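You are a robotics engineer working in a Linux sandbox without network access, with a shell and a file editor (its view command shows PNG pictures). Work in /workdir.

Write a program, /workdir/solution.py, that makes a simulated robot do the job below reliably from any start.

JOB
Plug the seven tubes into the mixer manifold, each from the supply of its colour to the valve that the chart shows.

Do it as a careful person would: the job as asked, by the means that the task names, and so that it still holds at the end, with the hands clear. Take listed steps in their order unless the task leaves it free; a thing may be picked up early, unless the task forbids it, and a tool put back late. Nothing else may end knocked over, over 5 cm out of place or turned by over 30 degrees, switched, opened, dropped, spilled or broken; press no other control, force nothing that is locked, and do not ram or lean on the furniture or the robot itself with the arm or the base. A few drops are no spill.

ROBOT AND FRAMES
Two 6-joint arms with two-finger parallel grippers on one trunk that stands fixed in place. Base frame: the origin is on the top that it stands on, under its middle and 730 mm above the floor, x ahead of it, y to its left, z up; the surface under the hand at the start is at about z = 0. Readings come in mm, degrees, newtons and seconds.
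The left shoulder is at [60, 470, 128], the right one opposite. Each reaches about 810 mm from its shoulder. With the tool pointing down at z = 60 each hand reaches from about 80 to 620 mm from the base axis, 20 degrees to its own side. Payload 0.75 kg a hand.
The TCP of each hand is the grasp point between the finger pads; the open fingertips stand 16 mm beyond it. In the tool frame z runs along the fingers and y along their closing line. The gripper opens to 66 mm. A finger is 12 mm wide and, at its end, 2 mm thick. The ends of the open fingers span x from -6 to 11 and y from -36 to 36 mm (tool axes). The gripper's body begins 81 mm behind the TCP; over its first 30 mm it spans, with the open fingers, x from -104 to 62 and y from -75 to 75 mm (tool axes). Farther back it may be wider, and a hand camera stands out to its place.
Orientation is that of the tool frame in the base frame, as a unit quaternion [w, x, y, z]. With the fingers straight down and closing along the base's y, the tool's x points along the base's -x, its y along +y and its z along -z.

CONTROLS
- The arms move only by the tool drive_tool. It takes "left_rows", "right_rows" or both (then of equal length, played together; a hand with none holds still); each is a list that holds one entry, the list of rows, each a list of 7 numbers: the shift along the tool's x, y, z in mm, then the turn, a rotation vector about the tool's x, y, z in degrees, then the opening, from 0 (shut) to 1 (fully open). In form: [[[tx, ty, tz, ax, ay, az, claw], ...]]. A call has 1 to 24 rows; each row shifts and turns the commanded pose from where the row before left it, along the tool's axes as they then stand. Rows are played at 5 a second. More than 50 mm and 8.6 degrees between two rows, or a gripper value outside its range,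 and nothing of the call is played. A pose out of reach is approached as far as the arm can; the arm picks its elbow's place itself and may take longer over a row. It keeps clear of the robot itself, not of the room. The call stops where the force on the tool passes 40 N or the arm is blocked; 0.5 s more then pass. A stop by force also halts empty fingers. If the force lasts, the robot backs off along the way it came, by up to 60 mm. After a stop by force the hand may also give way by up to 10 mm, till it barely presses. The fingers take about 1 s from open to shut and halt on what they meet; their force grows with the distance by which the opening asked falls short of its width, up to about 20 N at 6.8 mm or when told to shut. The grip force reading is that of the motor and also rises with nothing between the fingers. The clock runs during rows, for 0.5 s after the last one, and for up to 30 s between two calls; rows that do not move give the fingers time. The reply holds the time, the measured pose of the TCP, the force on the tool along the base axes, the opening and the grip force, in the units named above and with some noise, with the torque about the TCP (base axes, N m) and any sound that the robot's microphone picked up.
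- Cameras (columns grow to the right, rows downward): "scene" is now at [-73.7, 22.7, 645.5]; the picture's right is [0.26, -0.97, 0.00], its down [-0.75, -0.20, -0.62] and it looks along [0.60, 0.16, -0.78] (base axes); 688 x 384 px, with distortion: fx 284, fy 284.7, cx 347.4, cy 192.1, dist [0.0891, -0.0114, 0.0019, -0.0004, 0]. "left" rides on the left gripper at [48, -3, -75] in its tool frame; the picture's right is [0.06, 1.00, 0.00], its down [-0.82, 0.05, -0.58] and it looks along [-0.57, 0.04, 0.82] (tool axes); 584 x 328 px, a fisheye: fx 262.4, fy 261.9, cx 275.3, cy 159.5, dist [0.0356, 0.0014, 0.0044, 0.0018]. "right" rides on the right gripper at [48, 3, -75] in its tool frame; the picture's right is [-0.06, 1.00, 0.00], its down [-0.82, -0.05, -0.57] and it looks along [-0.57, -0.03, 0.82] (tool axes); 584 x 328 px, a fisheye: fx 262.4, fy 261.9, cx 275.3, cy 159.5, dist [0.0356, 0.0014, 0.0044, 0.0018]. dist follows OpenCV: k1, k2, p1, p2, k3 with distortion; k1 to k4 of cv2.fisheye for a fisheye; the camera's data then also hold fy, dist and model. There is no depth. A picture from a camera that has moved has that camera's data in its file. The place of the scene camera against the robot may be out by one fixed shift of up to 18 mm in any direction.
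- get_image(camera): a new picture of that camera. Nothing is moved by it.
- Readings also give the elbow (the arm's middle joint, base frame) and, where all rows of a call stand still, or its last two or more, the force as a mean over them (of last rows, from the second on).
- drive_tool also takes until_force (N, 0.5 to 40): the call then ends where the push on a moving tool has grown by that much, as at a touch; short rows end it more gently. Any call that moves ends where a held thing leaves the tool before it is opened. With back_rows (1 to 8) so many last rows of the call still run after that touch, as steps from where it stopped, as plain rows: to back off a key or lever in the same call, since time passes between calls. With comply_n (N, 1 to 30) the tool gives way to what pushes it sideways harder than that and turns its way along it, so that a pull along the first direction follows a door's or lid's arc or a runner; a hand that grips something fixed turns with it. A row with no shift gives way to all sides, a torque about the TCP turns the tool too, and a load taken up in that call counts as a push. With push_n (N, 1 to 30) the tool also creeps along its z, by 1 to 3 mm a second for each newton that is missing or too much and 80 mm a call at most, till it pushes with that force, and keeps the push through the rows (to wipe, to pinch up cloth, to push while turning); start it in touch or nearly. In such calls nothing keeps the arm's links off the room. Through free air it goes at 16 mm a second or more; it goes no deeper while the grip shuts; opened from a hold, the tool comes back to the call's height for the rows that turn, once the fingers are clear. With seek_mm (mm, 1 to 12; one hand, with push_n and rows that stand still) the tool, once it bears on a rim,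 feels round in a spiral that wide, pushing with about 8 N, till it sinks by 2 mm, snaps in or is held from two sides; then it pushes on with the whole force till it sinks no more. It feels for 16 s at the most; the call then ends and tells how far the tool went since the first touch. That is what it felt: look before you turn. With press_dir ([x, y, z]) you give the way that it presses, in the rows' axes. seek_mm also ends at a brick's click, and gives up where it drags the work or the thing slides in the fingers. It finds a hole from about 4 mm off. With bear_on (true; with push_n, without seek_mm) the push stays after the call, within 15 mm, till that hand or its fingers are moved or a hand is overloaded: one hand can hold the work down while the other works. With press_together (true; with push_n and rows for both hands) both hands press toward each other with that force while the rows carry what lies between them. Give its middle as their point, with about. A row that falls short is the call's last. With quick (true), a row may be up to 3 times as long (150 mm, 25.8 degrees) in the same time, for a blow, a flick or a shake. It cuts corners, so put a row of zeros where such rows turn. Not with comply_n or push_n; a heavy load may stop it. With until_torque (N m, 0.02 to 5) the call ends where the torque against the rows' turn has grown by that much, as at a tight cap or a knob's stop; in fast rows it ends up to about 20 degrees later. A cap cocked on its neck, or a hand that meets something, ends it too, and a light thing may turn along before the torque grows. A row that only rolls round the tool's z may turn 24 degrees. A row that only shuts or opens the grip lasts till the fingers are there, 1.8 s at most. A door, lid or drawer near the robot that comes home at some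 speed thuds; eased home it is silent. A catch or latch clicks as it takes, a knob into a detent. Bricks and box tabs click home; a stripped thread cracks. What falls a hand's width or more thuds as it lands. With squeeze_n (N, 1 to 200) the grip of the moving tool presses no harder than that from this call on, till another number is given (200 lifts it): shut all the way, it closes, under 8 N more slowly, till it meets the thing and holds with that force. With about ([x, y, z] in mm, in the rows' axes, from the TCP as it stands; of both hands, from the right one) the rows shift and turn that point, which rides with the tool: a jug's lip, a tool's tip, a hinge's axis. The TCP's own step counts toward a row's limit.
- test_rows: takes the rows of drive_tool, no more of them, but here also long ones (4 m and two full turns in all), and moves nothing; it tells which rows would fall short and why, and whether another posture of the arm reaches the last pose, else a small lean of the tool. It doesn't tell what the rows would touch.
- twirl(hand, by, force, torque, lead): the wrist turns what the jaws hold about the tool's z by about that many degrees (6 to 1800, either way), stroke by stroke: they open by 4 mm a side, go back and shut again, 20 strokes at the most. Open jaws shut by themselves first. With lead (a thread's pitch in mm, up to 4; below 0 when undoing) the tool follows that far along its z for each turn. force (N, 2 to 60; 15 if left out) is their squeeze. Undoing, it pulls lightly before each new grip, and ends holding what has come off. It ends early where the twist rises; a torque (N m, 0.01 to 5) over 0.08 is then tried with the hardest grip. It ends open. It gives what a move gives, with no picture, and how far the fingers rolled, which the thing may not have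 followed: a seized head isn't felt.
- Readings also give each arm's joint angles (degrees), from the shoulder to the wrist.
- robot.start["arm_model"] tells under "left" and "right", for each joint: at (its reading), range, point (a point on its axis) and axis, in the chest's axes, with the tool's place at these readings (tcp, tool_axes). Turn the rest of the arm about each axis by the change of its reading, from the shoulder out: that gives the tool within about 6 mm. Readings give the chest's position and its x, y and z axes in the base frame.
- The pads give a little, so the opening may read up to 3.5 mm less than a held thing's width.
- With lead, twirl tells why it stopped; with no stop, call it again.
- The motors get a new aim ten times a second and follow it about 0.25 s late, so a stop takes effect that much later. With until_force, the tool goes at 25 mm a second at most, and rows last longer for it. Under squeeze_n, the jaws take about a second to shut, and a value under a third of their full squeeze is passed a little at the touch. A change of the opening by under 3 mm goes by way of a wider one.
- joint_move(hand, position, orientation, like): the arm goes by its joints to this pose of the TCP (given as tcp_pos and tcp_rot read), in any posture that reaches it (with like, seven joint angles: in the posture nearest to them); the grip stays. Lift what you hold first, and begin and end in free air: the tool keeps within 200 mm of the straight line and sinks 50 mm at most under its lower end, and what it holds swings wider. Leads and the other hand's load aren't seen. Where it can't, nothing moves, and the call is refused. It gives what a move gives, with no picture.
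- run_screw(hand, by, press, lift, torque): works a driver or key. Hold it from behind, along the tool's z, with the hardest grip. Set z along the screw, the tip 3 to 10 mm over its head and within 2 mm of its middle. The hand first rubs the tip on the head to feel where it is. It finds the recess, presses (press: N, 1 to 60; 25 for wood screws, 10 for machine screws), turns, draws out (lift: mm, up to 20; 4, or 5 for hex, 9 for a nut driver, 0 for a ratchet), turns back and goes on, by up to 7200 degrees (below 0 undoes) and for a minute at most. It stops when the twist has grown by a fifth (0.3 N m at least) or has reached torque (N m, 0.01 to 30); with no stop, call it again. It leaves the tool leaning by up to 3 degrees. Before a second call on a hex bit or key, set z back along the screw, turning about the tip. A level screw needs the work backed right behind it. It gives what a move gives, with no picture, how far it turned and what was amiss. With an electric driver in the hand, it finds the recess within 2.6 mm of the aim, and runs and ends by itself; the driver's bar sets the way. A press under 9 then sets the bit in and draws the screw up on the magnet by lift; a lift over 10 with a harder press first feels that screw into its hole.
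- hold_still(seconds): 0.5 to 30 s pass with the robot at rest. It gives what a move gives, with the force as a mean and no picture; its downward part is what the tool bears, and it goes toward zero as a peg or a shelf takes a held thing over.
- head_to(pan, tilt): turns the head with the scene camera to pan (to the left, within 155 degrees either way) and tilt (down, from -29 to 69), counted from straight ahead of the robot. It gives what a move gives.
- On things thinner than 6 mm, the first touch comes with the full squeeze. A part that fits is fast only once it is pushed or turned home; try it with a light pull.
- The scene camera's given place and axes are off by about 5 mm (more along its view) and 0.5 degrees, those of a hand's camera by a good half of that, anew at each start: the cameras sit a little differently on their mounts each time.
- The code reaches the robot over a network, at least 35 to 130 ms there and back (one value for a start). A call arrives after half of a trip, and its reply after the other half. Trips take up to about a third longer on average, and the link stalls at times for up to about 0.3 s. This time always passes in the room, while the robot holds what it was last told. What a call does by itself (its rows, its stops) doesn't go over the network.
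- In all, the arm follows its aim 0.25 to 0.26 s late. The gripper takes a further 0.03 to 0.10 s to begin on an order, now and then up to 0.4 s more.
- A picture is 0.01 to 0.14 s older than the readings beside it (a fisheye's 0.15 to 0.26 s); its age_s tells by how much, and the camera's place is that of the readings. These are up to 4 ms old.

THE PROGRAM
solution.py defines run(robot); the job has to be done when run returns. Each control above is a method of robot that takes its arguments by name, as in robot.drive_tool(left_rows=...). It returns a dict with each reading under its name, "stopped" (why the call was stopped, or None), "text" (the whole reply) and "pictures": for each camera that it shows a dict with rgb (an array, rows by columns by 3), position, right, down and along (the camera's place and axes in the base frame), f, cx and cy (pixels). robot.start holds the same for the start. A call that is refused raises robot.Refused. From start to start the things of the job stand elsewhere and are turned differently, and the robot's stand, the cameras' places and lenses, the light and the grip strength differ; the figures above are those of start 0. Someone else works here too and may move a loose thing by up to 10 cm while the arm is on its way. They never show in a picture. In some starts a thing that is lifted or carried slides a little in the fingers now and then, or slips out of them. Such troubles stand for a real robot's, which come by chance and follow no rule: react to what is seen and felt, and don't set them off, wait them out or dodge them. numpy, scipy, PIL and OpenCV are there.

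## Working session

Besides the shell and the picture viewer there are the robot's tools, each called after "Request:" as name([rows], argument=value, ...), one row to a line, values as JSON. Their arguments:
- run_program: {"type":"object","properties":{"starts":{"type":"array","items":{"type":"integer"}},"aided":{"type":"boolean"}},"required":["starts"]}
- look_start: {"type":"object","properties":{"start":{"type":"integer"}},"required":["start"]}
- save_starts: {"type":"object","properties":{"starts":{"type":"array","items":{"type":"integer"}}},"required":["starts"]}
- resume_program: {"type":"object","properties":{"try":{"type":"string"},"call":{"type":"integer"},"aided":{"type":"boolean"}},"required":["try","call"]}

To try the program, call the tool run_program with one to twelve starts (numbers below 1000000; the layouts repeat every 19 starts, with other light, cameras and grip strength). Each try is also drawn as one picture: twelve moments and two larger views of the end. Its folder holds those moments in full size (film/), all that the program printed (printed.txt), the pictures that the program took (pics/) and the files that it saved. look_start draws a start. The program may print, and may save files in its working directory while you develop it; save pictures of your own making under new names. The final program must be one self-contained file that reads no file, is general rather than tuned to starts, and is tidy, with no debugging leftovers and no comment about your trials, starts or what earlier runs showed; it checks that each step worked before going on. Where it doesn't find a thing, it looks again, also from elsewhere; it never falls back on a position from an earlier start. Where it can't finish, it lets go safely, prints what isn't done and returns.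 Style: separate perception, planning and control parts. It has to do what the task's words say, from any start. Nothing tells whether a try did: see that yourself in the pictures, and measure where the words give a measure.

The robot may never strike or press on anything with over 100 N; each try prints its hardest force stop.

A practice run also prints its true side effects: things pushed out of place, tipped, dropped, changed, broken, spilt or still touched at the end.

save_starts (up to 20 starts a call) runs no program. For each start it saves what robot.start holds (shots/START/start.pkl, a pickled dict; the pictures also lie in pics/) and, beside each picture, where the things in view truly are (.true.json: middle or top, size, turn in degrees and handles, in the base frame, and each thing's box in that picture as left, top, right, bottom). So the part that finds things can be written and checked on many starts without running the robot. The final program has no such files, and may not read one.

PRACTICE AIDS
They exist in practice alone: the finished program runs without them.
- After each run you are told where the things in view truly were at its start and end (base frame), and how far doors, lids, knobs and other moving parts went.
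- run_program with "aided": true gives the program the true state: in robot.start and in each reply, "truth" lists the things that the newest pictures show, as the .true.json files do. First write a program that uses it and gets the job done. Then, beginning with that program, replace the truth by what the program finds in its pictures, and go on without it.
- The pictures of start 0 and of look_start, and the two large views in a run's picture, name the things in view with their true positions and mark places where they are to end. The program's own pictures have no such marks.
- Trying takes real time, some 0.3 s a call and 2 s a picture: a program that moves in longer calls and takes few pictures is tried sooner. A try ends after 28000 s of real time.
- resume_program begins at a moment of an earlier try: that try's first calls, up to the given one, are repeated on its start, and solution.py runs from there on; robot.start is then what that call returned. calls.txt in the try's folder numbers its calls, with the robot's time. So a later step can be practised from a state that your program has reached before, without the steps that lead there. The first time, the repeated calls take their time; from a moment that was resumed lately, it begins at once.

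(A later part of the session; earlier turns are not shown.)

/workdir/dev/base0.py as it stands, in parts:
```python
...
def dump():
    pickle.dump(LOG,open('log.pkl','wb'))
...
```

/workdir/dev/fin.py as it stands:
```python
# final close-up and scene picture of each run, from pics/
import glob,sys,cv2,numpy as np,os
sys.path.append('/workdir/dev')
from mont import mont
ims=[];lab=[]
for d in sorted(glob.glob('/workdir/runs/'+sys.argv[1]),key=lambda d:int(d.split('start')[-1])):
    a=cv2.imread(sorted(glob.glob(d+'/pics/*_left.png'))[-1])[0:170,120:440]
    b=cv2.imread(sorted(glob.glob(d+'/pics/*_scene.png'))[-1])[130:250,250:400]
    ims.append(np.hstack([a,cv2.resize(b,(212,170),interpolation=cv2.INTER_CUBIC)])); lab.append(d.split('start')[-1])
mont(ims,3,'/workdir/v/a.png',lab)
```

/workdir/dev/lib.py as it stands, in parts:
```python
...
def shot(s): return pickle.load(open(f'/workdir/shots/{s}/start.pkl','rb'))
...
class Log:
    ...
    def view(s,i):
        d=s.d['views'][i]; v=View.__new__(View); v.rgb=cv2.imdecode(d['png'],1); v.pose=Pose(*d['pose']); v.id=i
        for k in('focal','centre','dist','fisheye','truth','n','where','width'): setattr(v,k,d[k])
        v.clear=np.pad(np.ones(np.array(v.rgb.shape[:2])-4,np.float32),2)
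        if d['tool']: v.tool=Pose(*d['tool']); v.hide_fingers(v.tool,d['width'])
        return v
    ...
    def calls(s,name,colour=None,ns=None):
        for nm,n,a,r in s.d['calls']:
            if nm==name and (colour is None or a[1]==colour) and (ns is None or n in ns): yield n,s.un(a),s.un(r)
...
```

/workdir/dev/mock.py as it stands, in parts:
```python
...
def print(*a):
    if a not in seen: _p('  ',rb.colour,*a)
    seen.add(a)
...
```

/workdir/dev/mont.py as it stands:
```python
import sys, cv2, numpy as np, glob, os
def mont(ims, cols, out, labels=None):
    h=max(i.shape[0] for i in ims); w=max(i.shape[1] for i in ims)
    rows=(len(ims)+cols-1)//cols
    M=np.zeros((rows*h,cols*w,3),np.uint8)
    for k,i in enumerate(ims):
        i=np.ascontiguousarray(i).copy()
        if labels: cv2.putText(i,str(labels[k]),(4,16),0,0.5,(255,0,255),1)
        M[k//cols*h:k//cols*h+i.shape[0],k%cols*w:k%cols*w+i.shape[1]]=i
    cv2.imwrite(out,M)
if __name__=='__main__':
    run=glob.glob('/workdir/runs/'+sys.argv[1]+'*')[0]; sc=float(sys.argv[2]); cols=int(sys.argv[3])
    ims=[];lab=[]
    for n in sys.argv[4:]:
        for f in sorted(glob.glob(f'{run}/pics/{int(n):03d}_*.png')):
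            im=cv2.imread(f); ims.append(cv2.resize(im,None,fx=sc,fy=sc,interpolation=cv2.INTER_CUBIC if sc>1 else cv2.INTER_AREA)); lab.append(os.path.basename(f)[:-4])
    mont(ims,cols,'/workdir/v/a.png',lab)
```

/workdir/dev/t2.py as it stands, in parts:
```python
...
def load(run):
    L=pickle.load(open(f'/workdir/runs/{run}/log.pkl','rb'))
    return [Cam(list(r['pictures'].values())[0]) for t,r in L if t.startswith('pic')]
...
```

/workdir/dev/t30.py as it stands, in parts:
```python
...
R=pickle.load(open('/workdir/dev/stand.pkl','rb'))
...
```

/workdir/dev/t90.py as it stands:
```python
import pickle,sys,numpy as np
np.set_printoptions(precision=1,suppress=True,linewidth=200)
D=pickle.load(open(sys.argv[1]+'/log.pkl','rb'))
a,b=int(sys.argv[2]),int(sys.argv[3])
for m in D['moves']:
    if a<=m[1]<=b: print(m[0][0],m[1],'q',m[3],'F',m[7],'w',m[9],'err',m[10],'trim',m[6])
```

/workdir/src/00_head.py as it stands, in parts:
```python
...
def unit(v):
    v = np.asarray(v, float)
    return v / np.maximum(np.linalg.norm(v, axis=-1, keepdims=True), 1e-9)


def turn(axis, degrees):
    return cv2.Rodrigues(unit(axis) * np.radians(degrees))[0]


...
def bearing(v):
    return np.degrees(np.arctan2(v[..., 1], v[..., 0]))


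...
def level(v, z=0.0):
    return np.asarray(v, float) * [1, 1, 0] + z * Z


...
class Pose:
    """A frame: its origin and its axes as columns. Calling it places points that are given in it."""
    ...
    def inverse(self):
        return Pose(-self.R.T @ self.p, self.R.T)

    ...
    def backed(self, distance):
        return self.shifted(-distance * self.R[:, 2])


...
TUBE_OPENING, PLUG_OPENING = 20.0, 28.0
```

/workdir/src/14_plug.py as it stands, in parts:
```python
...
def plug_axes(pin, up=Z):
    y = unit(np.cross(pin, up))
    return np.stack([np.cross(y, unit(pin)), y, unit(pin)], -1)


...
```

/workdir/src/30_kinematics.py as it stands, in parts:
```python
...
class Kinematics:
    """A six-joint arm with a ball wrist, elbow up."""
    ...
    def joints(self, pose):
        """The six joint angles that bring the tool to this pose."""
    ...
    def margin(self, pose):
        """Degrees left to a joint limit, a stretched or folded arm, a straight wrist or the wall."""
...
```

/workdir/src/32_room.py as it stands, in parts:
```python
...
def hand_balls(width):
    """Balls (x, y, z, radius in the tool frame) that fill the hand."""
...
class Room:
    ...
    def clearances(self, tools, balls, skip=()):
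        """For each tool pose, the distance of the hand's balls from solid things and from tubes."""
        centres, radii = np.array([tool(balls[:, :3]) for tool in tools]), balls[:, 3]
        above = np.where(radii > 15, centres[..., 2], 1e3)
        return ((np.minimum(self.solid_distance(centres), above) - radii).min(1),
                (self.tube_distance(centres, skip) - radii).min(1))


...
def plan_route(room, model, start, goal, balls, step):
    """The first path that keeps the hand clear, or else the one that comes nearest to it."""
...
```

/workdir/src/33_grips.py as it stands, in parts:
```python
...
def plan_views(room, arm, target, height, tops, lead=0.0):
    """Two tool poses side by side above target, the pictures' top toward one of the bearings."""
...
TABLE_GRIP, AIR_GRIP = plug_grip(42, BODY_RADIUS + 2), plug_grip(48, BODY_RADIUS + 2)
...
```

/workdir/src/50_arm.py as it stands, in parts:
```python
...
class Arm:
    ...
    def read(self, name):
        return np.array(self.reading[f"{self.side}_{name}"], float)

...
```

Request:
run_program(starts=[57000,24,25,28,4,18], aided=true)

```text
start 57000: the program ran to its end; ended at 1100 s after 660 calls; force stops 0; side effects: none; picture: runs/064_start57000/film.png
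truly, at the start (base frame, mm): brown tube middle [448.0, 405.0, 5.0]; brown plug middle [327.0, 399.0, 7.0], turned 94.0 degrees; brown plug middle [570.0, 409.0, 7.0], turned 91.0 degrees; white tube middle [261.0, -110.0, 5.0]; white plug middle [140.0, -128.0, 7.0], turned 98.0 degrees; white plug middle [382.0, -93.0, 7.0], turned 98.0 degrees; yellow tube middle [481.0, 481.0, 5.0]; yellow plug middle [359.0, 475.0, 7.0], turned 93.0 degrees; yellow plug middle [603.0, 487.0, 7.0], turned 93.0 degrees; green tube middle [349.0, -2.0, 5.0]; green plug middle [227.0, 1.0, 7.0], turned 89.0 degrees; green plug middle [471.0, -5.0, 7.0], turned 89.0 degrees; orange tube middle [366.0, 370.0, 5.0]; orange plug middle [244.0, 368.0, 7.0], turned 91.0 degrees; orange plug middle [488.0, 373.0, 7.0], turned 91.0 degrees; blue tube middle [369.0, -52.0, 5.0]
truly, at the end (base frame, mm): brown tube middle [403.0, 251.0, 104.0]; brown plug middle [366.0, 212.0, 40.0], turned 116.0 degrees; brown plug middle [436.0, 289.0, 40.0], turned -42.0 degrees; white tube middle [396.0, 269.0, 106.0]; white plug middle [437.0, 251.0, 40.0], turned -176.0 degrees; white plug middle [363.0, 287.0, 40.0], turned -71.0 degrees; yellow tube middle [404.0, 196.0, 106.0]; yellow plug middle [367.0, 174.0, 40.0], turned 138.0 degrees; yellow plug middle [438.0, 213.0, 40.0], turned -44.0 degrees; green tube middle [406.0, 214.0, 103.0]; green plug middle [439.0, 176.0, 41.0], turned 90.0 degrees; green plug middle [365.0, 249.0, 40.0], turned 40.0 degrees; orange tube middle [406.0, 100.0, 105.0]; orange plug middle [371.0, 60.0, 40.0], turned 172.0 degrees; orange plug middle [440.0, 137.0, 40.0], turned -42.0 degrees; blue tube middle [400.0, 116.0, 106.0]

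start 24: the program ran to its end; ended at 1202 s after 760 calls; force stops 0; side effects: none; picture: runs/064_start24/film.png
truly, at the start (base frame, mm): brown tube middle [194.0, 357.0, 6.0]; brown plug middle [82.0, 309.0, 7.0], turned 115.0 degrees; brown plug middle [310.0, 397.0, 7.0], turned 109.0 degrees; white tube middle [284.0, -105.0, 5.0]; white plug middle [162.0, -110.0, 7.0], turned 92.0 degrees; white plug middle [406.0, -101.0, 7.0], turned 92.0 degrees; yellow tube middle [322.0, 554.0, 5.0]; yellow plug middle [201.0, 569.0, 7.0], turned 83.0 degrees; yellow plug middle [443.0, 539.0, 7.0], turned 83.0 degrees; green tube middle [238.0, 20.0, 5.0]; green plug middle [116.0, 35.0, 7.0], turned 83.0 degrees; green plug middle [359.0, 6.0, 7.0], turned 83.0 degrees; orange tube middle [206.0, 354.0, 9.0]; orange plug middle [84.0, 346.0, 8.0], turned 95.0 degrees; orange plug middle [328.0, 357.0, 8.0], turned 90.0 degrees; blue tube middle [281.0, -41.0, 5.0]
truly, at the end (base frame, mm): brown tube middle [278.0, 258.0, 102.0]; brown plug middle [235.0, 220.0, 40.0], turned 102.0 degrees; brown plug middle [314.0, 289.0, 41.0], turned 6.0 degrees; white tube middle [286.0, 269.0, 100.0]; white plug middle [310.0, 250.0, 41.0], turned -179.0 degrees; white plug middle [241.0, 296.0, 40.0], turned -68.0 degrees; yellow tube middle [272.0, 199.0, 106.0]; yellow plug middle [231.0, 182.0, 40.0], turned 167.0 degrees; yellow plug middle [307.0, 213.0, 41.0], turned -46.0 degrees; green tube middle [282.0, 223.0, 86.0]; green plug middle [303.0, 175.0, 40.0], turned -180.0 degrees; green plug middle [238.0, 258.0, 41.0], turned -69.0 degrees; orange tube middle [261.0, 103.0, 105.0]; orange plug middle [221.0, 69.0, 40.0], turned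 133.0 degrees; orange plug middle [300.0, 137.0, 41.0], turned 4.0 degrees; blue tube middle [257.0, 124.0, 106.0]

start 25: the program ran to its end; ended at 1091 s after 684 calls; force stops 0; side effects: none; picture: runs/064_start25/film.png
truly, at the start (base frame, mm): brown tube middle [385.0, 415.0, 5.0]; brown plug middle [263.0, 415.0, 7.0], turned 90.0 degrees; brown plug middle [507.0, 415.0, 7.0], turned 90.0 degrees; white tube middle [422.0, -111.0, 5.0]; white plug middle [301.0, -96.0, 7.0], turned 83.0 degrees; white plug middle [543.0, -127.0, 7.0], turned 83.0 degrees; yellow tube middle [307.0, 477.0, 5.0]; yellow plug middle [191.0, 438.0, 7.0], turned 108.0 degrees; yellow plug middle [423.0, 514.0, 7.0], turned 108.0 degrees; green tube middle [358.0, -5.0, 5.0]; green plug middle [236.0, -7.0, 7.0], turned 91.0 degrees; green plug middle [480.0, -3.0, 7.0], turned 91.0 degrees; orange tube middle [388.0, 354.0, 5.0]; orange plug middle [266.0, 348.0, 7.0], turned 92.0 degrees; orange plug middle [510.0, 359.0, 7.0], turned 92.0 degrees; blue tube middle [463.0, -74.0, 5.0]
truly, at the end (base frame, mm): brown tube middle [436.0, 262.0, 105.0]; brown plug middle [395.0, 226.0, 40.0], turned 137.0 degrees; brown plug middle [473.0, 295.0, 41.0], turned -23.0 degrees; white tube middle [431.0, 279.0, 106.0]; white plug middle [470.0, 257.0, 40.0], turned -159.0 degrees; white plug middle [401.0, 302.0, 41.0], turned -47.0 degrees; yellow tube middle [432.0, 206.0, 107.0]; yellow plug middle [391.0, 188.0, 41.0], turned 160.0 degrees; yellow plug middle [467.0, 219.0, 41.0], turned -29.0 degrees; green tube middle [435.0, 223.0, 103.0]; green plug middle [464.0, 182.0, 40.0], turned -165.0 degrees; green plug middle [398.0, 264.0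, 40.0], turned -47.0 degrees; orange tube middle [422.0, 109.0, 106.0]; orange plug middle [382.0, 75.0, 40.0], turned 165.0 degrees; orange plug middle [460.0, 143.0, 41.0], turned -31.0 degrees; blue tube middle [419.0, 125.0, 105.0]

start 28: the program ran to its end; ended at 1079 s after 692 calls; force stops 0; side effects: none; picture: runs/064_start28/film.png
truly, at the start (base frame, mm): brown tube middle [268.0, 371.0, 5.0]; brown plug middle [147.0, 356.0, 7.0], turned 97.0 degrees; brown plug middle [389.0, 387.0, 7.0], turned 97.0 degrees; white tube middle [457.0, -84.0, 5.0]; white plug middle [335.0, -87.0, 7.0], turned 91.0 degrees; white plug middle [579.0, -81.0, 7.0], turned 91.0 degrees; yellow tube middle [333.0, 509.0, 5.0]; yellow plug middle [211.0, 511.0, 7.0], turned 89.0 degrees; yellow plug middle [455.0, 506.0, 7.0], turned 89.0 degrees; green tube middle [372.0, 9.0, 5.0]; green plug middle [250.0, 3.0, 7.0], turned 93.0 degrees; green plug middle [493.0, 15.0, 7.0], turned 93.0 degrees; orange tube middle [352.0, 402.0, 5.0]; orange plug middle [232.0, 421.0, 7.0], turned 81.0 degrees; orange plug middle [473.0, 384.0, 7.0], turned 81.0 degrees; blue tube middle [266.0, -49.0, 5.0]
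truly, at the end (base frame, mm): brown tube middle [355.0, 264.0, 105.0]; brown plug middle [309.0, 236.0, 41.0], turned 104.0 degrees; brown plug middle [399.0, 289.0, 40.0], turned -44.0 degrees; white tube middle [354.0, 281.0, 106.0]; white plug middle [389.0, 252.0, 41.0], turned -179.0 degrees; white plug middle [329.0, 309.0, 40.0], turned -97.0 degrees; yellow tube middle [341.0, 209.0, 106.0]; yellow plug middle [299.0, 199.0, 40.0], turned 140.0 degrees; yellow plug middle [379.0, 216.0, 40.0], turned -45.0 degrees; green tube middle [347.0, 225.0, 103.0]; green plug middle [369.0, 179.0, 40.0], turned -1.0 degrees; green plug middle [319.0, 272.0, 40.0], turned 91.0 degrees; orange tube middle [315.0, 117.0, 106.0]; orange plug middle [269.0, 89.0, 41.0], turned 71.0 degrees; orange plug middle [359.0, 142.0, 40.0], turned 48.0 degrees; blue tube middle [315.0, 135.0, 106.0]

start 4: the program ran to its end; ended at 1559 s after 970 calls; force stops 0; side effects: none; picture: runs/064_start4/film.png
truly, at the start (base frame, mm): brown tube middle [315.0, 451.0, 5.0]; brown plug middle [206.0, 506.0, 7.0], turned 62.0 degrees; brown plug middle [425.0, 397.0, 7.0], turned 65.0 degrees; white tube middle [373.0, -126.0, 5.0]; white plug middle [253.0, -148.0, 7.0], turned 100.0 degrees; white plug middle [493.0, -104.0, 7.0], turned 100.0 degrees; yellow tube middle [307.0, 462.0, 8.0]; yellow plug middle [229.0, 369.0, 8.0], turned -38.0 degrees; yellow plug middle [392.0, 550.0, 8.0], turned -46.0 degrees; green tube middle [347.0, 21.0, 5.0]; green plug middle [225.0, 32.0, 7.0], turned 85.0 degrees; green plug middle [468.0, 10.0, 7.0], turned 85.0 degrees; orange tube middle [385.0, 368.0, 5.0]; orange plug middle [263.0, 367.0, 7.0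], turned 91.0 degrees; orange plug middle [507.0, 368.0, 7.0], turned 90.0 degrees; blue tube middle [271.0, -2.0, 5.0]
truly, at the end (base frame, mm): brown tube middle [365.0, 267.0, 101.0]; brown plug middle [331.0, 224.0, 41.0], turned 12.0 degrees; brown plug middle [387.0, 312.0, 40.0], turned -36.0 degrees; white tube middle [366.0, 289.0, 91.0]; white plug middle [395.0, 275.0, 40.0], turned 179.0 degrees; white plug middle [316.0, 298.0, 41.0], turned -110.0 degrees; yellow tube middle [372.0, 213.0, 106.0]; yellow plug middle [339.0, 186.0, 40.0], turned 95.0 degrees; yellow plug middle [403.0, 237.0, 41.0], turned 4.0 degrees; green tube middle [374.0, 238.0, 81.0]; green plug middle [410.0, 200.0, 40.0], turned 178.0 degrees; green plug middle [323.0, 261.0, 40.0], turned -54.0 degrees; orange tube middle [391.0, 119.0, 105.0]; orange plug middle [362.0, 75.0, 40.0], turned 108.0 degrees; orange plug middle [417.0, 162.0, 41.0], turned 7.0 degrees; blue tube middle [381.0, 135.0, 105.0]

start 18: the program ran to its end; ended at 1183 s after 700 calls; force stops 0; side effects: none; picture: runs/064_start18/film.png
truly, at the start (base frame, mm): brown tube middle [290.0, 395.0, 5.0]; brown plug middle [168.0, 385.0, 7.0], turned 95.0 degrees; brown plug middle [411.0, 405.0, 7.0], turned 95.0 degrees; white tube middle [341.0, -128.0, 5.0]; white plug middle [219.0, -138.0, 7.0], turned 95.0 degrees; white plug middle [462.0, -117.0, 7.0], turned 95.0 degrees; yellow tube middle [419.0, 494.0, 5.0]; yellow plug middle [326.0, 416.0, 7.0], turned 128.0 degrees; yellow plug middle [506.0, 579.0, 7.0], turned 136.0 degrees; green tube middle [347.0, 24.0, 5.0]; green plug middle [226.0, 45.0, 7.0], turned 80.0 degrees; green plug middle [467.0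, 2.0, 7.0], turned 80.0 degrees; orange tube middle [353.0, 373.0, 5.0]; orange plug middle [231.0, 367.0, 7.0], turned 93.0 degrees; orange plug middle [475.0, 379.0, 7.0], turned 93.0 degrees; blue tube middle [343.0, -60.0, 5.0]
truly, at the end (base frame, mm): brown tube middle [351.0, 256.0, 104.0]; brown plug middle [316.0, 217.0, 41.0], turned 128.0 degrees; brown plug middle [383.0, 297.0, 40.0], turned -43.0 degrees; white tube middle [349.0, 278.0, 97.0]; white plug middle [386.0, 259.0, 40.0], turned -179.0 degrees; white plug middle [311.0, 293.0, 40.0], turned -78.0 degrees; yellow tube middle [354.0, 202.0, 106.0]; yellow plug middle [319.0, 179.0, 40.0], turned 162.0 degrees; yellow plug middle [389.0, 221.0, 40.0], turned -45.0 degrees; green tube middle [354.0, 218.0, 103.0]; green plug middle [391.0, 183.0, 40.0], turned -45.0 degrees; green plug middle [313.0, 255.0, 42.0], turned 165.0 degrees; orange tube middle [361.0, 107.0, 105.0]; orange plug middle [327.0, 66.0, 40.0], turned 177.0 degrees; orange plug middle [393.0, 145.0, 40.0], turned -42.0 degrees; blue tube middle [353.0, 123.0, 105.0]
```

```bash
cd /workdir; for d in runs/064*; do echo "== $d"; grep -E "FORCED|find_hanging_plug|plan_way|Setback|thud|All seven|Not done" $d/printed.txt | awk '/FORCED/{printf "F%d%s ",$4,substr($5,1,1);next} /find_hanging/{printf "%s az%s ",$1,$5;next} /plan_way/{printf "%s:%s | ",substr($4,1,2),$6;next} {print}'; done; python3 dev/fin.py '064*'
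```

```text
== runs/064_start18
F25T re:45 | [105 az136 re:180 | F10T bl:45 | [192 az140 bl:180 | F25T or:45 | [282 az141 or:180 | F70T gr:45 | [374 az148 gr:180 | F70T ye:45 | [486 az143 ye:180 | F10T wh:45 | [576 az137 wh:190 | F25T br:45 | [667 az139 br:180 | All seven tubes are plugged in as the chart shows.
== runs/064_start24
F25T re:45 | [98 az147 re:180 | F10T bl:45 | [190 az132 bl:180 | F55T or:45 | [278 az155 or:170 | F10T gr:45 | [365 az132 gr:190 | F10T ye:45 | [448 az149 ye:180 | F40T wh:45 | [536 az151 wh:200 | F55T br:45 | Setback: the left arm fell short: stopped in row 4 (left hand): the arm was blocked; the commanded pose is now the measured one.
[645 az156 br:90 | Setback: the brown plug did not click in.
[726 az167 br:180 | All seven tubes are plugged in as the chart shows.
== runs/064_start25
F70T re:55 | [109 az151 re:180 | F25T bl:55 | [197 az140 bl:180 | F40T or:55 | [288 az142 or:180 | F25T gr:60 | [375 az153 gr:180 | F25T ye:60 | [464 az142 ye:180 | F55T wh:65 | [552 az164 wh:180 | F70T br:65 | [647 az144 br:180 | All seven tubes are plugged in as the chart shows.
== runs/064_start28
F25T re:45 | [108 az135 re:180 | F40T bl:45 | [195 az151 bl:180 | F55T or:45 | [288 az143 or:180 | F10T gr:45 | [382 az135 gr:180 | F25T ye:45 | [471 az138 ye:180 | F70T wh:45 | [559 az135 wh:190 | F70T br:45 | [658 az132 br:180 | All seven tubes are plugged in as the chart shows.
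== runs/064_start4
F55T re:45 | [102 az140 re:180 | F55T bl:45 | [211 az129 Setback: the fingers missed the blue plug.
[238 az131 bl:180 | F55T or:45 | [328 az153 or:180 | F55T gr:45 | [424 az148 gr:180 | F55T ye:45 | [515 az133 ye:180 | F40T wh:45 | [608 az134 wh:190 | F55T br:45 | [701 az113 br:100 | Setback: the brown plug did not click in.
[780 az130 br:100 | Setback: the brown plug did not click in.
[857 az135 br:100 | Setback: the brown plug did not click in.
[936 az142 br:180 | All seven tubes are plugged in as the chart shows.
== runs/064_start57000
F25F re:50 | [96 az192 re:180 | F25T bl:50 | [184 az141 bl:180 | F70T or:45 | [271 az137 or:180 | F25T gr:45 | [358 az140 gr:180 | F40T ye:45 | [448 az122 ye:180 | F10T wh:50 | [539 az143 wh:180 | F55T br:45 | [626 az127 br:180 | All seven tubes are plugged in as the chart shows.
```

View /workdir/v/a.png

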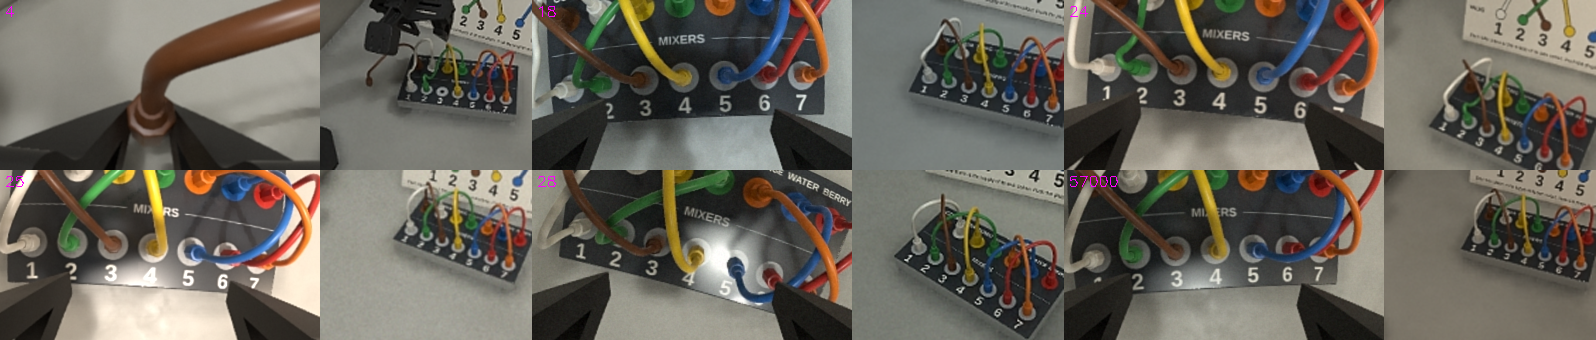

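```bash
cd /workdir; grep -n -A22 "F.*ORCED" runs/064_start24/printed.txt | tail -23 | cut -c1-230; cat > dev/t95.py <<'EOF'
exec(open('dev/lib.py').read())
np.set_printoptions(precision=0,suppress=True)
K=Kinematics(shot(0),'left')
for name,ns in (('064_start24',(645,726)),('064_start4',(211,701,780,857,936))):
    L=Log(name)
    for n,a,r in L.calls('plan_hanging_grip',ns=ns):
        room,_,colour,plug,supply=a; pin=plug.R[:,2]; print(name,n,colour,plug.p,pin*10)
        for roll in range(-90,91,15):
            side = turn(pin, roll) @ (unit(level(plug.p - supply.p)) + Z)
            grip = Pose(plug.p, plug_axes(pin, side)) * AIR_GRIP
            tools = [grip.backed(back) for back in (0, 30, 70)]
            solid, loose = np.min(room.clearances(tools, hand_balls(PLUG_OPENING), [colour]), axis=1)
            m=min(map(K.margin,tools))
            if solid>-15: print('   ',roll,'%.0f %.0f m %.0f'%(solid,loose,m),K.joints(grip),'*' if np.allclose(side,r) else '')
EOF
python3 dev/t95.py
```

```text
147:[591 965] FORCED 55.0 True
148-[591 965] plan_way brown side 45
149-[596 979] track_manifold (137, '[0.  1.2 2. ] [-0.   0.1 -0.1]')
150-[596 979] find_held_plug [137] brown [-0.9  0.4 17.3] slant 45.6 score 0.62 err [ 9.6 -2.6 -2.7] tilt 9/8
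151-[598 980] track_manifold (138, '[ 0.5  0.3 -3.8] [ 0.2 -0.2 -0. ]')
152-[598 980] find_held_plug [138] brown [-1.   0.2 17.5] slant 46.0 score 0.62 err [10.4 -2.2 -3.6] tilt 1/1
153-[607 990] track_manifold (139, '[-0.1 -0.9  2.5] [-0.1  0.   0.1]')
154-[607 990] find_held_plug [139] brown [-1.3  0.3 17.5] slant 47.6 score 0.64 err [ 9.8 -1.9 -3. ] tilt 3/3
155-[616 998] heard: snap
156-[629 1022] SETBACK ['look_at', 'travel', 'follow', 'play'] the left arm fell short: stopped in row 4 (left hand): the arm was blocked; the commanded pose is now the measured one [ 31.2 -30.7   0.  130.   10.7  78.3  24.6]
157-Setback: the left arm fell short: stopped in row 4 (left hand): the arm was blocked; the commanded pose is now the measured one.
158-[636 1033] hole_contrasts 0.55
159-[636 1033] hole_contrasts 0.75
160-[636 1033] hole_contrasts 0.72
161-[645 1042] find_hanging_plug az 156 dist 165 z 42 off [-1.9  0.1  0.3] [149, 150] err [11.3 -1.6  0.7] tilt 43/45
162-[650 1057] refit_plug [149, 150, 151] brown moved [-0.4  0.3 -0.7] err [10.9 -1.3  0. ] tilt 44/45
163-[654 1062] find_held_plug [152] brown [ 2.1  0.4 10.3] slant 47.4 score 0.53 err [ 9.8 -1.2 -0.7] tilt 44/44
164-[654 1062] plan_way brown side 90
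165-[658 1072] track_manifold (153, '[-0.1 -0.2  1.4] [ 0.1 -0.1 -0.1]')
166-[658 1072] find_held_plug [153] brown [2.9 0.2 8.9] slant 47.0 score 0.63 err [10.7 -2.9  0.3] tilt 1/1
167-[660 1074] track_manifold (154, '[ 0.4  0.1 -1.1] [-0.1 -0.1 -0.1]')
168-[660 1074] find_held_plug [154] brown [2.3 0.2 9.8] slant 46.9 score 0.57 err [11.2 -2.7 -1.3] tilt 1/1
169-[669 1084] track_manifold (155, '[-0.1 -0.3  1.2] [-0.1  0.1  0.1]')
064_start24 645 brown [174. 354.  42.] [-6.  3. -7.]
    -90 -0 9 m 19 [ 67.  20. 126. -16.  95. -60.] 
    -75 -2 29 m 26 [ 70.  13. 131. -18.  88. -69.] 
    -60 -1 35 m 20 [ 72.   4. 136. -20.  80. -79.] 
    -45 -5 41 m 9 [ 72.  -5. 142. -21.  73. -90.] 
    -30 -4 45 m -3 [  69.  -15.  147.  -20.   66. -105.] 
    -15 1 49 m -13 [  63.  -24.  151.  -15.   58. -124.] 
    0 7 52 m -15 [  51.  -31.  155.   -5.   53. -152.] 
    15 12 54 m -4 [ 34. -33. 156.  11.  52. 172.] 
    30 6 54 m 6 [ 19. -28. 156.  24.  56. 138.] *
    45 -1 54 m 9 [  9. -19. 153.  31.  63. 113.] 
    60 -6 52 m 13 [  4.  -9. 149.  33.  70.  94.] 
    75 -3 49 m 17 [  3.   2. 144.  32.  77.  81.] 
    90 -1 45 m 17 [  4.  11. 139.  31.  84.  70.] 
064_start24 726 brown [190. 318.  23.] [-3.  4. -9.]
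    -75 -9 27 m 26 [ 78.  23. 125. -27.  88. -48.] 
    -60 8 38 m 30 [ 82.  16. 132. -31.  81. -55.] 
    -45 14 48 m 23 [ 85.   9. 138. -35.  73. -63.] 
    -30 17 53 m 11 [ 86.  -0. 145. -38.  64. -72.] *
    -15 13 55 m -2 [ 84. -10. 152. -41.  55. -85.] 
    0 -11 52 m -15 [  78.  -19.  157.  -40.   45. -103.] 
    15 -6 50 m -24 [  65.  -27.  160.  -28.   34. -135.] 
    30 -3 45 m -16 [ 48. -30. 161.   4.  29. 170.] 
    45 -5 39 m 2 [ 31. -25. 159.  30.  37. 123.] 
    60 -1 31 m 8 [ 22. -17. 154.  37.  48.  97.] 
    75 -3 21 m 13 [ 17.  -7. 149.  37.  58.  81.] 
    90 -7 11 m 17 [ 17.   2. 142.  34.  67.  71.] 
064_start4 211 blue [339. 236.  68.] [-2.  4. -9.]
    -90 24 33 m 27 [ 66.  26. 104. -49.  89. -73.] 
    -75 24 51 m 34 [ 66.  19. 113. -51.  77. -82.] 
    -60 23 67 m 24 [ 65.  11. 120. -53.  66. -92.] 
    -45 24 78 m 14 [  61.    4.  126.  -51.   53. -107.] *
    -30 25 89 m 7 [  55.   -1.  129.  -44.   41. -128.] 
    -15 26 97 m 4 [  48.   -4.  131.  -25.   33. -160.] 
    0 28 101 m 7 [ 40.  -4. 129.   2.  33. 160.] 
    15 29 102 m 12 [ 32.  -1. 125.  20.  42. 129.] 
    30 28 102 m 16 [ 28.   4. 119.  27.  54. 109.] 
    45 26 100 m 20 [ 25.  11. 111.  30.  67.  96.] 
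    60 25 94 m 23 [ 24.  18. 102.  29.  79.  85.] 
    75 24 86 m 22 [24. 26. 93. 28. 92. 77.] 
    90 23 83 m 9 [ 26.  33.  84.  25. 103.  68.] 
064_start4 701 brown [322. 467.  40.] [-3.  6. -8.]
    -90 -13 44 m 13 [ 43.   6. 149. -69.  65. -77.] 
    -75 -9 67 m 4 [ 38.  -5. 154. -71.  53. -94.] 
    -60 5 86 m -3 [  29.  -14.  155.  -66.   40. -119.] 
    -45 27 101 m 1 [  17.  -19.  153.  -46.   30. -159.] 
    -30 51 108 m 12 [  6. -18. 149. -14.  30. 153.] 
    -15 44 114 m 17 [ -1. -14. 143.   4.  39. 120.] 
    0 19 119 m 18 [ -6.  -8. 136.  10.  51. 102.] *
    15 3 122 m 17 [ -8.  -0. 128.  11.  62.  89.] 
    30 -2 124 m 16 [ -7.   7. 121.  10.  73.  80.] 
    45 3 125 m 15 [ -6.  15. 113.   8.  83.  71.] 
    60 19 124 m 15 [ -4.  22. 107.   5.  93.  63.] 
    75 41 122 m 11 [ -1.  29. 101.   2. 101.  55.] 
    90 22 118 m 4 [  3.  34.  97.  -3. 109.  45.] 
064_start4 780 brown [298. 419.  39.] [  1.   2. -10.]
    -90 -11 51 m 5 [ 60.   3. 157. -74.  64. -32.] 
    -15 -11 96 m -4 [-13. -24. 166.  84.  30.  41.] 
    0 15 99 m 3 [-19. -17. 159.  65.  41.  43.] 
    15 -3 103 m 11 [-19. -11. 151.  52.  50.  43.] 
    30 -8 102 m 19 [-17.  -5. 143.  42.  57.  42.] 
    45 0 98 m 17 [-13.   0. 135.  33.  65.  40.] 
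    60 21 96 m 16 [ -9.   6. 128.  25.  72.  38.] *
    75 52 93 m 16 [ -3.  10. 122.  18.  78.  34.] 
    90 56 82 m 17 [  2.  15. 117.  12.  84.  30.] 
064_start4 857 brown [292. 408.  35.] [  0.   2. -10.]
    -90 1 40 m 11 [ 61.   5. 151. -65.  65. -34.] 
    0 -1 89 m -1 [-15. -20. 163.  73.  36.  47.] 
    15 10 93 m 7 [-18. -13. 155.  59.  47.  45.] *
    30 -3 94 m 15 [-17.  -7. 147.  48.  55.  44.] 
    45 -2 90 m 17 [-14.  -1. 139.  39.  63.  42.] 
    60 12 87 m 16 [-10.   5. 132.  31.  70.  39.] 
    75 40 85 m 15 [ -6.  10. 125.  24.  77.  36.] 
    90 45 79 m 16 [ -1.  15. 119.  18.  83.  31.] 
064_start4 936 brown [286. 395.  42.] [ -1.   1. -10.]
    -90 29 19 m 16 [ 56.   3. 141. -48.  68. -44.] *
    -75 28 37 m 6 [ 58.  -4. 149. -56.  61. -49.] 
    -60 -5 52 m -6 [ 57. -12. 157. -64.  52. -55.] 
    15 3 79 m 3 [-15. -18. 159.  65.  44.  60.] 
    30 -2 83 m 10 [-18. -10. 152.  56.  54.  53.] 
    45 -15 81 m 18 [-17.  -2. 144.  48.  63.  48.] 
    60 -14 77 m 16 [-15.   4. 137.  41.  70.  44.] 
    75 1 74 m 14 [-11.  10. 129.  34.  77.  39.] 
    90 30 73 m 14 [ -6.  15. 122.  28.  84.  34.] 
```

```bash
cd /workdir; python3 dev/t90.py runs/064_start24 614 646 | cut -c1-120; sed -n 620,632p runs/064_start24/calls.txt; grep -E "^\[2(1|2)[0-9] " runs/064_start4/printed.txt | cut -c1-200;  python3 dev/t90.py runs/064_start4 212 224 | cut -c1-130; grep -l "blocked" runs/0[4-6]*/printed.txt; grep -h "blocked" runs/0[4-6]*/printed.txt | grep SETBACK | cut -c1-80,170-260
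```

```text
l 614 q [ 11.2  18.9 112.6  36.3  84.2  38.3] F [-0.4 -0.6  4.8] w 13.5 err [-1.7 -0.7 -0.4] trim [-0.1  2.9 -1.7]
l 615 q [ 11.   19.3 112.8  36.6  83.9  38. ] F [ 0.1  0.9 12.8] w 13.5 err [-1.5 -0.5  0.5] trim [-0.1  2.9 -1.7]
l 616 q [ 11.1  19.7 112.8  36.6  83.7  37.9] F [0.  0.9 9.2] w 13.5 err [-1.4 -0.5 -1.4] trim [-0.1  2.9 -1.7]
l 617 q [ 11.   19.4 113.2  36.7  83.2  37.8] F [ 4.2 -1.9 -4.1] w 13.5 err [-0.2  0.1 -0.4] trim [-0.1  2.9 -1.7]
l 618 q [ 11.1  18.9 113.3  36.7  83.   37.8] F [ 4.6 -1.4 -0.7] w 27.5 err [-0.  -0.   1.7] trim [-0.1  2.9 -1.7]
l 619 q [  6.7  18.4 106.3  33.9  91.8  39.4] F [-0.5 -0.2 -1.7] w 27.5 err [-1.3 -0.3  1.2] trim [-0.1  2.9 -1.7]
l 622 q [  62.2   16.9   67.5  -25.9  119.3 -132.5] F [-1.2  0.4 -2.5] w 65.5 err [-2.8 -3.1  0.6] trim [0. 0. 0.]
l 624 q [  52.2   -3.5   91.1  -14.9  100.6 -135.6] F [ 2.9 -3.7  2.1] w 65.5 err [-4.4 -3.2  2. ] trim [0. 0. 0.]
l 630 q [ -1.9 -22.6  93.9  -1.6 112.5  -4.3] F [-2.6 -0.4 -3.6] w 65.5 err [ 0.4 -1.1 -3.6] trim [0. 0. 0.]
l 633 q [  72.1   20.2   72.5  -19.6  109.7 -118.2] F [-1.1  5.1 -0.9] w 65.5 err [-2.5  0.3 -5.3] trim [0. 0. 0.]
l 635 q [  65.2   -2.8  100.8  -11.9   85.4 -119.6] F [ 1.6 -3.3  1.3] w 65.5 err [-2.8 -1.3 -3.6] trim [0. 0. 0.]
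l 638 q [  62.4   14.5   72.1  -24.3  117.8 -131.6] F [-1.5  3.7 -1.7] w 65.5 err [-3.2 -2.4 -5.2] trim [0. 0. 0.]
l 640 q [  51.7   -5.6   94.1  -14.   100.  -136.1] F [ 2.6 -2.7  1.2] w 65.5 err [-3.1 -1.2 -2. ] trim [0. 0. 0.]
l 642 q [  74.8    0.8  117.3  -22.1   98.5 -130.1] F [ 0.  -0.1  1. ] w 65.5 err [-0.4  2.1 -2. ] trim [0. 0. 0.]
l 644 q [  51.8  -17.   129.7   -7.5   83.5 -155.7] F [ 2.1 -2.6  0.4] w 65.5 err [-2.9 -0.3 -0.2] trim [0. 0. 0.]
620 1001.5 s get_image
621 1007.7 s drive_tool
622 1010.7 s drive_tool
623 1010.8 s get_image
624 1012.1 s drive_tool
625 1012.2 s get_image
626 1019.2 s drive_tool
627 1020.4 s drive_tool
628 1021.2 s joint_move
629 1022.0 s joint_move
630 1024.3 s drive_tool
631 1024.4 s get_image
632 1030.5 s drive_tool
[211 344] find_hanging_plug az 129 dist 136 z 68 off [-25.   -3.4  30.5] [48, 49] 
[215 356] refit_plug [48, 49, 50] blue moved [ 5.7 -7.   9.8] 
[218 363] SETBACK ['attempt', 'plug_next_end', 'plug_valve', 'take_plug'] the fingers missed the blue plug [  59.7   14.4    0.   107.8  -36.6   73.4 -133.1]
[228 383] hole_contrasts 0.52
[228 383] hole_contrasts 0.83
[228 383] hole_contrasts 0.86
l 213 q [  69.2   -3.4  122.5  -42.6   65.3 -110.9] F [-0.4  1.3  2.2] w 37.8 err [-0.8  1.5  0.6] trim [0. 0. 0.]
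l 214 q [  65.7   -0.6  124.1  -45.    60.1 -109.6] F [ 0.1 -0.9  2.1] w 37.8 err [-0.6  0.7  1.8] trim [0. 0. 0.]
l 216 q [  60.6   13.7  107.1  -35.9   74.9 -133.4] F [-2.4  2.8  0.1] w 27.7 err [-0.6  0.2 -0.6] trim [ 0.5 -0.5 -1.4]
l 217 q [  59.7   14.1  107.9  -36.5   73.3 -133.1] F [ 0.3 -0.2  1.5] w 27.7 err [ 0.2 -0.5  1. ] trim [ 0.9 -0.7 -0.9]
l 218 q [  59.7   14.3  107.8  -36.5   73.5 -133.1] F [0.7 0.  1.5] w 4.0 err [ 0.2 -0.4  0.1] trim [ 0.9 -0.7 -0.9]
l 219 q [  59.7   14.4  107.9  -36.7   73.4 -132.7] F [ 0.  -1.   1.2] w 27.9 err [ 0.4  0.2 -0.8] trim [ 0.9 -0.7 -0.9]
l 220 q [  64.    12.1  102.5  -34.2   81.7 -134.2] F [ 0.9  1.3 -2. ] w 27.9 err [0.2 0.4 0.4] trim [ 0.9 -0.7 -0.9]
l 222 q [ -3.1 -23.6  92.5   2.3 110.2  -3.2] F [ 1.   0.1 -2.5] w 27.9 err [-2.6 -1.2  3.6] trim [0. 0. 0.]
runs/046_start4454/printed.txt
runs/048_start4454/printed.txt
runs/064_start24/printed.txt
[629 1022] SETBACK ['look_at', 'travel', 'follow', 'play'] the left arm fell shoured one [ 31.2 -30.7   0.  130.   10.7  78.3  24.6]
```

```bash
cd /workdir; cat > dev/t96.py <<'EOF'
exec(open('dev/lib.py').read())
np.set_printoptions(precision=0,suppress=True)
S=shot(0);K=Kinematics(S,'left')
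L=Log('064_start24')
room=next(L.calls('plan_hanging_grip',ns=(645,)))[1][0]
n,a,course=next(L.calls('trace_standing_tube',ns=(625,))); supply=a[2]; v=L.view(a[0][-1].id)
class A: pass
arm=A(); arm.model=K; arm.goal=v.tool; arm.mount=v.tool.inverse()*v.pose
room.courses['brown']=course; print(course[-1],course[:,2].max())
tools=plan_views(room,arm,course[-1],190,bearing(supply.p-course[-1])+np.array([-40,0,40]))
print([K.joints(t) for t in tools])
for i,p in enumerate(plan_route(room,K,arm.goal,tools[0],hand_balls(66),30)): print(i+1,p.p,K.joints(p),round(K.margin(p)))
EOF
python3 dev/t96.py; grep -B3 -A3 blocked runs/048_start4454/printed.txt | cut -c1-250 | head -20
```

```text
[182. 356.  45.] 114.31934817947075
[array([  0., -58., 152.,  30.,  75., 107.]), array([-15., -26., 138.,  35.,  89.,  96.])]
1 [293. 248. 250.] [  51.   -4.   92.  -12.   97. -127.] 13
2 [290. 251. 247.] [  50.   -5.   93.  -11.   96. -121.] 13
3 [287. 255. 245.] [  50.   -6.   95.  -10.   96. -114.] 12
4 [285. 258. 242.] [  49.   -7.   96.   -9.   95. -108.] 11
5 [282. 261. 239.] [  48.   -8.   98.   -8.   94. -101.] 10
6 [279. 265. 237.] [ 48.  -9.  99.  -7.  93. -95.] 10
7 [276. 268. 234.] [ 47. -10. 101.  -6.  93. -89.] 9
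8 [273. 271. 232.] [ 46. -11. 102.  -5.  92. -82.] 8
9 [271. 274. 229.] [ 45. -12. 103.  -4.  91. -76.] 8
10 [268. 278. 227.] [ 45. -13. 105.  -3.  90. -70.] 7
11 [265. 281. 224.] [ 44. -15. 106.  -2.  89. -63.] 6
12 [262. 284. 221.] [ 43. -16. 108.  -1.  88. -57.] 6
13 [259. 287. 219.] [ 42. -17. 109.   0.  87. -51.] 5
14 [256. 290. 216.] [ 41. -18. 111.   1.  86. -45.] 5
15 [253. 294. 214.] [ 40. -19. 112.   2.  85. -38.] 4
16 [251. 297. 211.] [ 40. -20. 114.   3.  85. -32.] 4
17 [248. 300. 209.] [ 39. -21. 116.   4.  84. -26.] 3
18 [245. 303. 206.] [ 38. -23. 117.   5.  83. -20.] 3
19 [242. 306. 204.] [ 37. -24. 119.   6.  82. -14.] 2
20 [239. 309. 201.] [ 36. -25. 120.   7.  81.  -8.] 2
21 [236. 312. 198.] [ 35. -26. 122.   8.  80.  -2.] 1
22 [233. 316. 196.] [ 34. -28. 123.   9.  79.   4.] 1
23 [230. 319. 193.] [ 33. -29. 125.  10.  79.  10.] 1
24 [227. 322. 191.] [ 32. -30. 126.  11.  78.  16.] 1
25 [224. 325. 188.] [ 31. -32. 128.  12.  77.  22.] 1
26 [221. 328. 186.] [ 29. -33. 129.  13.  76.  28.] 1
27 [218. 331. 183.] [ 28. -35. 131.  14.  76.  33.] 1
28 [215. 334. 180.] [ 27. -36. 133.  15.  75.  39.] 1
29 [212. 337. 178.] [ 26. -37. 134.  16.  74.  45.] 1
30 [209. 340. 175.] [ 24. -39. 136.  17.  74.  50.] 1
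31 [206. 343. 173.] [ 23. -40. 137.  18.  73.  56.] 2
32 [203. 346. 170.] [ 21. -42. 139.  19.  73.  62.] 2
33 [200. 349. 168.] [ 20. -44. 140.  20.  73.  67.] 3
34 [197. 352. 165.] [ 18. -45. 142.  22.  72.  72.] 4
35 [194. 355. 162.] [ 16. -47. 143.  23.  72.  78.] 5
36 [191. 358. 160.] [ 14. -49. 145.  24.  72.  83.] 6
37 [188. 361. 157.] [ 12. -50. 146.  25.  73.  88.] 7
38 [185. 364. 155.] [  9. -52. 148.  26.  73.  93.] 9
39 [182. 367. 152.] [  7. -54. 149.  27.  73.  98.] 10
40 [179. 370. 150.] [  4. -56. 150.  29.  74. 102.] 8
41 [176. 373. 147.] [  0. -58. 152.  30.  75. 107.] 6
head pan, tilt: [19.9, 53.0]
heard: thud
stops so far: 1
stopped in row 10 (left hand): the arm was blocked; the commanded pose is now the measured one
```

```bash
cd /workdir; grep -n "WALL" src/00_head.py; cat > dev/t97.py <<'EOF'
exec(open('dev/lib.py').read())
np.set_printoptions(precision=0,suppress=True)
R=[]
for d in sorted(glob.glob('runs/0[3-6]*')):
    if not os.path.exists(d+'/log.pkl'): continue
    try: M=pickle.load(open(d+'/log.pkl','rb'))['moves']
    except Exception: continue
    for m in M:
        if m[0]=='left':
            q=m[3]; R.append((470-306*np.sin(np.radians(q[1]))*np.sin(np.radians(q[0])),d[5:],m[1],q,m[7],m[2]-m[3]))
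pickle.dump(R,open('dev/elb.pkl','wb'))
R.sort(key=lambda r:-r[0])
for r in R[:14]: print('%.0f'%r[0],*r[1:])
print(); R.sort(key=lambda r:r[3][1])
for r in R[:8]: print('%.0f'%r[0],*r[1:])
print('camera toward own arm')
R=[r for r in R if abs(r[3][5]-10)<35 and r[3][1]<-20]; R.sort(key=lambda r:-r[3][2])
for r in R[:8]: print('%.0f'%r[0],*r[1:])
EOF
python3 dev/t97.py; ls runs/064_start24 runs/064_start24/film
```

```text
125:SIDE_WALL, BACK_WALL = 615.0, 680.0
558 042_start103 21 [ 62. -19. 148. -56.  47. -80.] [ 1. -3. -1.] [-0. -0.  1.  0. -1.  0.]
558 043_start103 21 [ 62. -19. 148. -56.  47. -79.] [ 2. -3. -0.] [-0. -0.  0.  1. -1. -1.]
555 054_start1 451 [ 80. -16. 140. -60.  62. -72.] [-0. -1. -2.] [ 0. -0. -1.  1.  0. -0.]
553 054_start2 936 [ 74. -16. 137. -53.  60. -72.] [ 2.  0. -2.] [-0. -1. -2.  1.  1. -1.]
552 042_start198 21 [ 62. -18. 147. -56.  47. -79.] [ 1. -3. -1.] [-1. -0.  0.  0. -1. -1.]
552 036_start84 21 [ 61. -18. 147. -57.  46. -80.] [ 0. -2. -1.] [-0. -0. -0.  1. -0. -1.]
551 043_start84 21 [ 61. -18. 147. -57.  46. -79.] [ 1. -3. -2.] [-0. -0. -0.  1. -1. -1.]
551 045_start84 21 [ 61. -18. 147. -57.  46. -79.] [ 1. -3. -2.] [-0. -0.  0.  1. -1. -1.]
550 040_start84 21 [ 61. -17. 147. -57.  46. -79.] [ 1. -3. -2.] [-0. -0.  0.  1. -0. -1.]
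550 052_start84 21 [ 61. -17. 147. -57.  46. -79.] [ 1. -3. -2.] [-0. -0.  0.  1. -0. -1.]
550 044_start84 21 [ 61. -17. 147. -57.  46. -79.] [ 0. -2. -1.] [-0. -1.  0.  1. -0. -1.]
550 039_start84 21 [ 61. -17. 147. -57.  46. -79.] [ 0. -2. -1.] [-0. -0. -0.  1. -0. -1.]
550 051_start84 21 [ 61. -17. 147. -57.  46. -79.] [ 1. -3. -2.] [-0. -1.  0.  1. -1. -1.]
549 055_start5 21 [ 77. -15. 145. -56.  56. -71.] [ 0. -3. -1.] [ 0. -1.  1.  1.  0.  0.]

491 036_start84 915 [  5. -53. 150.  29.  67. 117.] [0. 2. 2.] [ 2.  0. -0. -0. -0.  2.]
474 063_start7608 803 [  1. -52. 149.  31.  70. 111.] [ 2. -1.  1.] [ 0. -0.  0. -0.  0.  1.]
490 054_start5 774 [  5. -52. 152.  30.  74.  97.] [ 3. -1.  1.] [-0. -1.  0. -0.  1.  1.]
501 039_start52 156 [  7. -51. 147.  38.  73.  59.] [-0. -0.  2.] [-1.  0.  0.  0.  1. -1.]
437 063_start33 677 [ -8. -51. 151.  33.  67.  73.] [1. 0. 1.] [-0.  1.  1.  1. -0. -1.]
504 039_start52 128 [  8. -51. 147.  38.  72.  60.] [1. 1. 2.] [-1. -0.  0.  0.  1. -1.]
340 055_start5 748 [-34. -50. 154.  32.  86.  43.] [3. 0. 1.] [ 1. -1. -0. -0.  1.  2.]
460 063_start28 553 [ -2. -46. 149.  36.  63.  77.] [ 2. -0.  1.] [-1. -0.  0.  0.  0. -0.]
camera toward own arm
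340 055_start5 748 [-34. -50. 154.  32.  86.  43.] [3. 0. 1.] [ 1. -1. -0. -0.  1.  2.]
523 042_start40 71 [ 30. -20. 141.   1.  60. -12.] [ 1. -3. -0.] [-1. -0.  0.  0. -0. -1.]
464 041_start764 38 [ -2. -31. 135.  30.  88.  40.] [ 2. -0.  1.] [-0. -0.  0.  0.  0.  0.]
495 042_start24 553 [ 10. -28. 134.  20.  99.  21.] [-0.  0.  3.] [-1.  1. -0.  0.  1. -1.]
491 055_start5 602 [  9. -27. 134.  21.  98.  19.] [2. 2. 2.] [ 0.  0. -0. -0.  0.  1.]
490 040_start5 628 [  8. -28. 134.  21.  99.  21.] [1. 1. 3.] [ 0.  0.  0.  0. -0.  0.]
495 064_start24 564 [ 10. -28. 133.  20.  99.  21.] [ 0. -0.  2.] [-1.  1.  0.  0.  0. -1.]
465 064_start4 40 [ -2. -31. 133.  30.  89.  40.] [1. 0. 1.] [ 0. -0.  0.  0. -0.  0.]
runs/064_start24:
calls.txt
film
film.png
log.pkl
pics
printed.txt
solution.py

runs/064_start24/film:
00_0s.png
01_49s.png
02_120s.png
03_187s.png
04_283s.png
05_431s.png
06_608s.png
07_720s.png
08_860s.png
09_971s.png
10_1137s.png
11_1202s.png
```

```bash
cd /workdir; cat > dev/t98.py <<'EOF'
exec(open('dev/lib.py').read())
np.set_printoptions(precision=0,suppress=True)
R=[]
for d in sorted(glob.glob('runs/0[4-6]*')):
    if not os.path.exists(d+'/log.pkl'): continue
    try: D=pickle.load(open(d+'/log.pkl','rb'))
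    except Exception: continue
    C=D['calls']
    for i,c in enumerate(C):
        if c[0]=='find_hanging_plug' and c[3]:
            h=next((x for x in C[i:] if x[0]=='find_held_plug' and x[1]<c[1]+12),None)
            if not h: continue
            m=[m for m in D['moves'] if m[0]=='left' and m[1]<h[1]][-1]
            R.append((m[3][5],d[5:],c[1],c[2][1],m[3],round(float(bearing(c[3][1]-c[2][2][0])%360))))
print(len(R),np.histogram([r[0] for r in R],range(-180,181,20))[0])
for r in R:
    if r[0]>-30: print(*r[1:])
EOF
python3 dev/t98.py
```

```text
Traceback (most recent call last):
  File "/workdir/dev/t98.py", line 14, in <module>
    R.append((m[3][5],d[5:],c[1],c[2][1],m[3],round(float(bearing(c[3][1]-c[2][2][0])%360))))
                                                          ~~~~~~~^^^^^^^^^^^^^^^^^^^^
  File "/workdir/src/00_head.py", line 58, in bearing
    return np.degrees(np.arctan2(v[..., 1], v[..., 0]))
                                 ~^^^^^^^^
IndexError: invalid index to scalar variable.
```

```bash
cd /workdir; sed -i 's/,round(float(bearing(c\[3\]\[1\]-c\[2\]\[2\]\[0\])%360))//' dev/t98.py; python3 dev/t98.py
```

```text
440 [  7  45 112 187  70  11   2   1   0   0   0   3   0   0   1   1   0   0]
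055_start5 751 brown [  5.  18. 127.  11.  93.  54.]
064_start24 645 brown [ 19. -27. 156.  23.  60. 136.]
064_start4 701 brown [ -6.  -8. 136.  11.  50. 101.]
064_start4 780 brown [-11.  10. 126.  29.  74.  41.]
064_start4 857 brown [-18. -13. 155.  60.  47.  47.]
```

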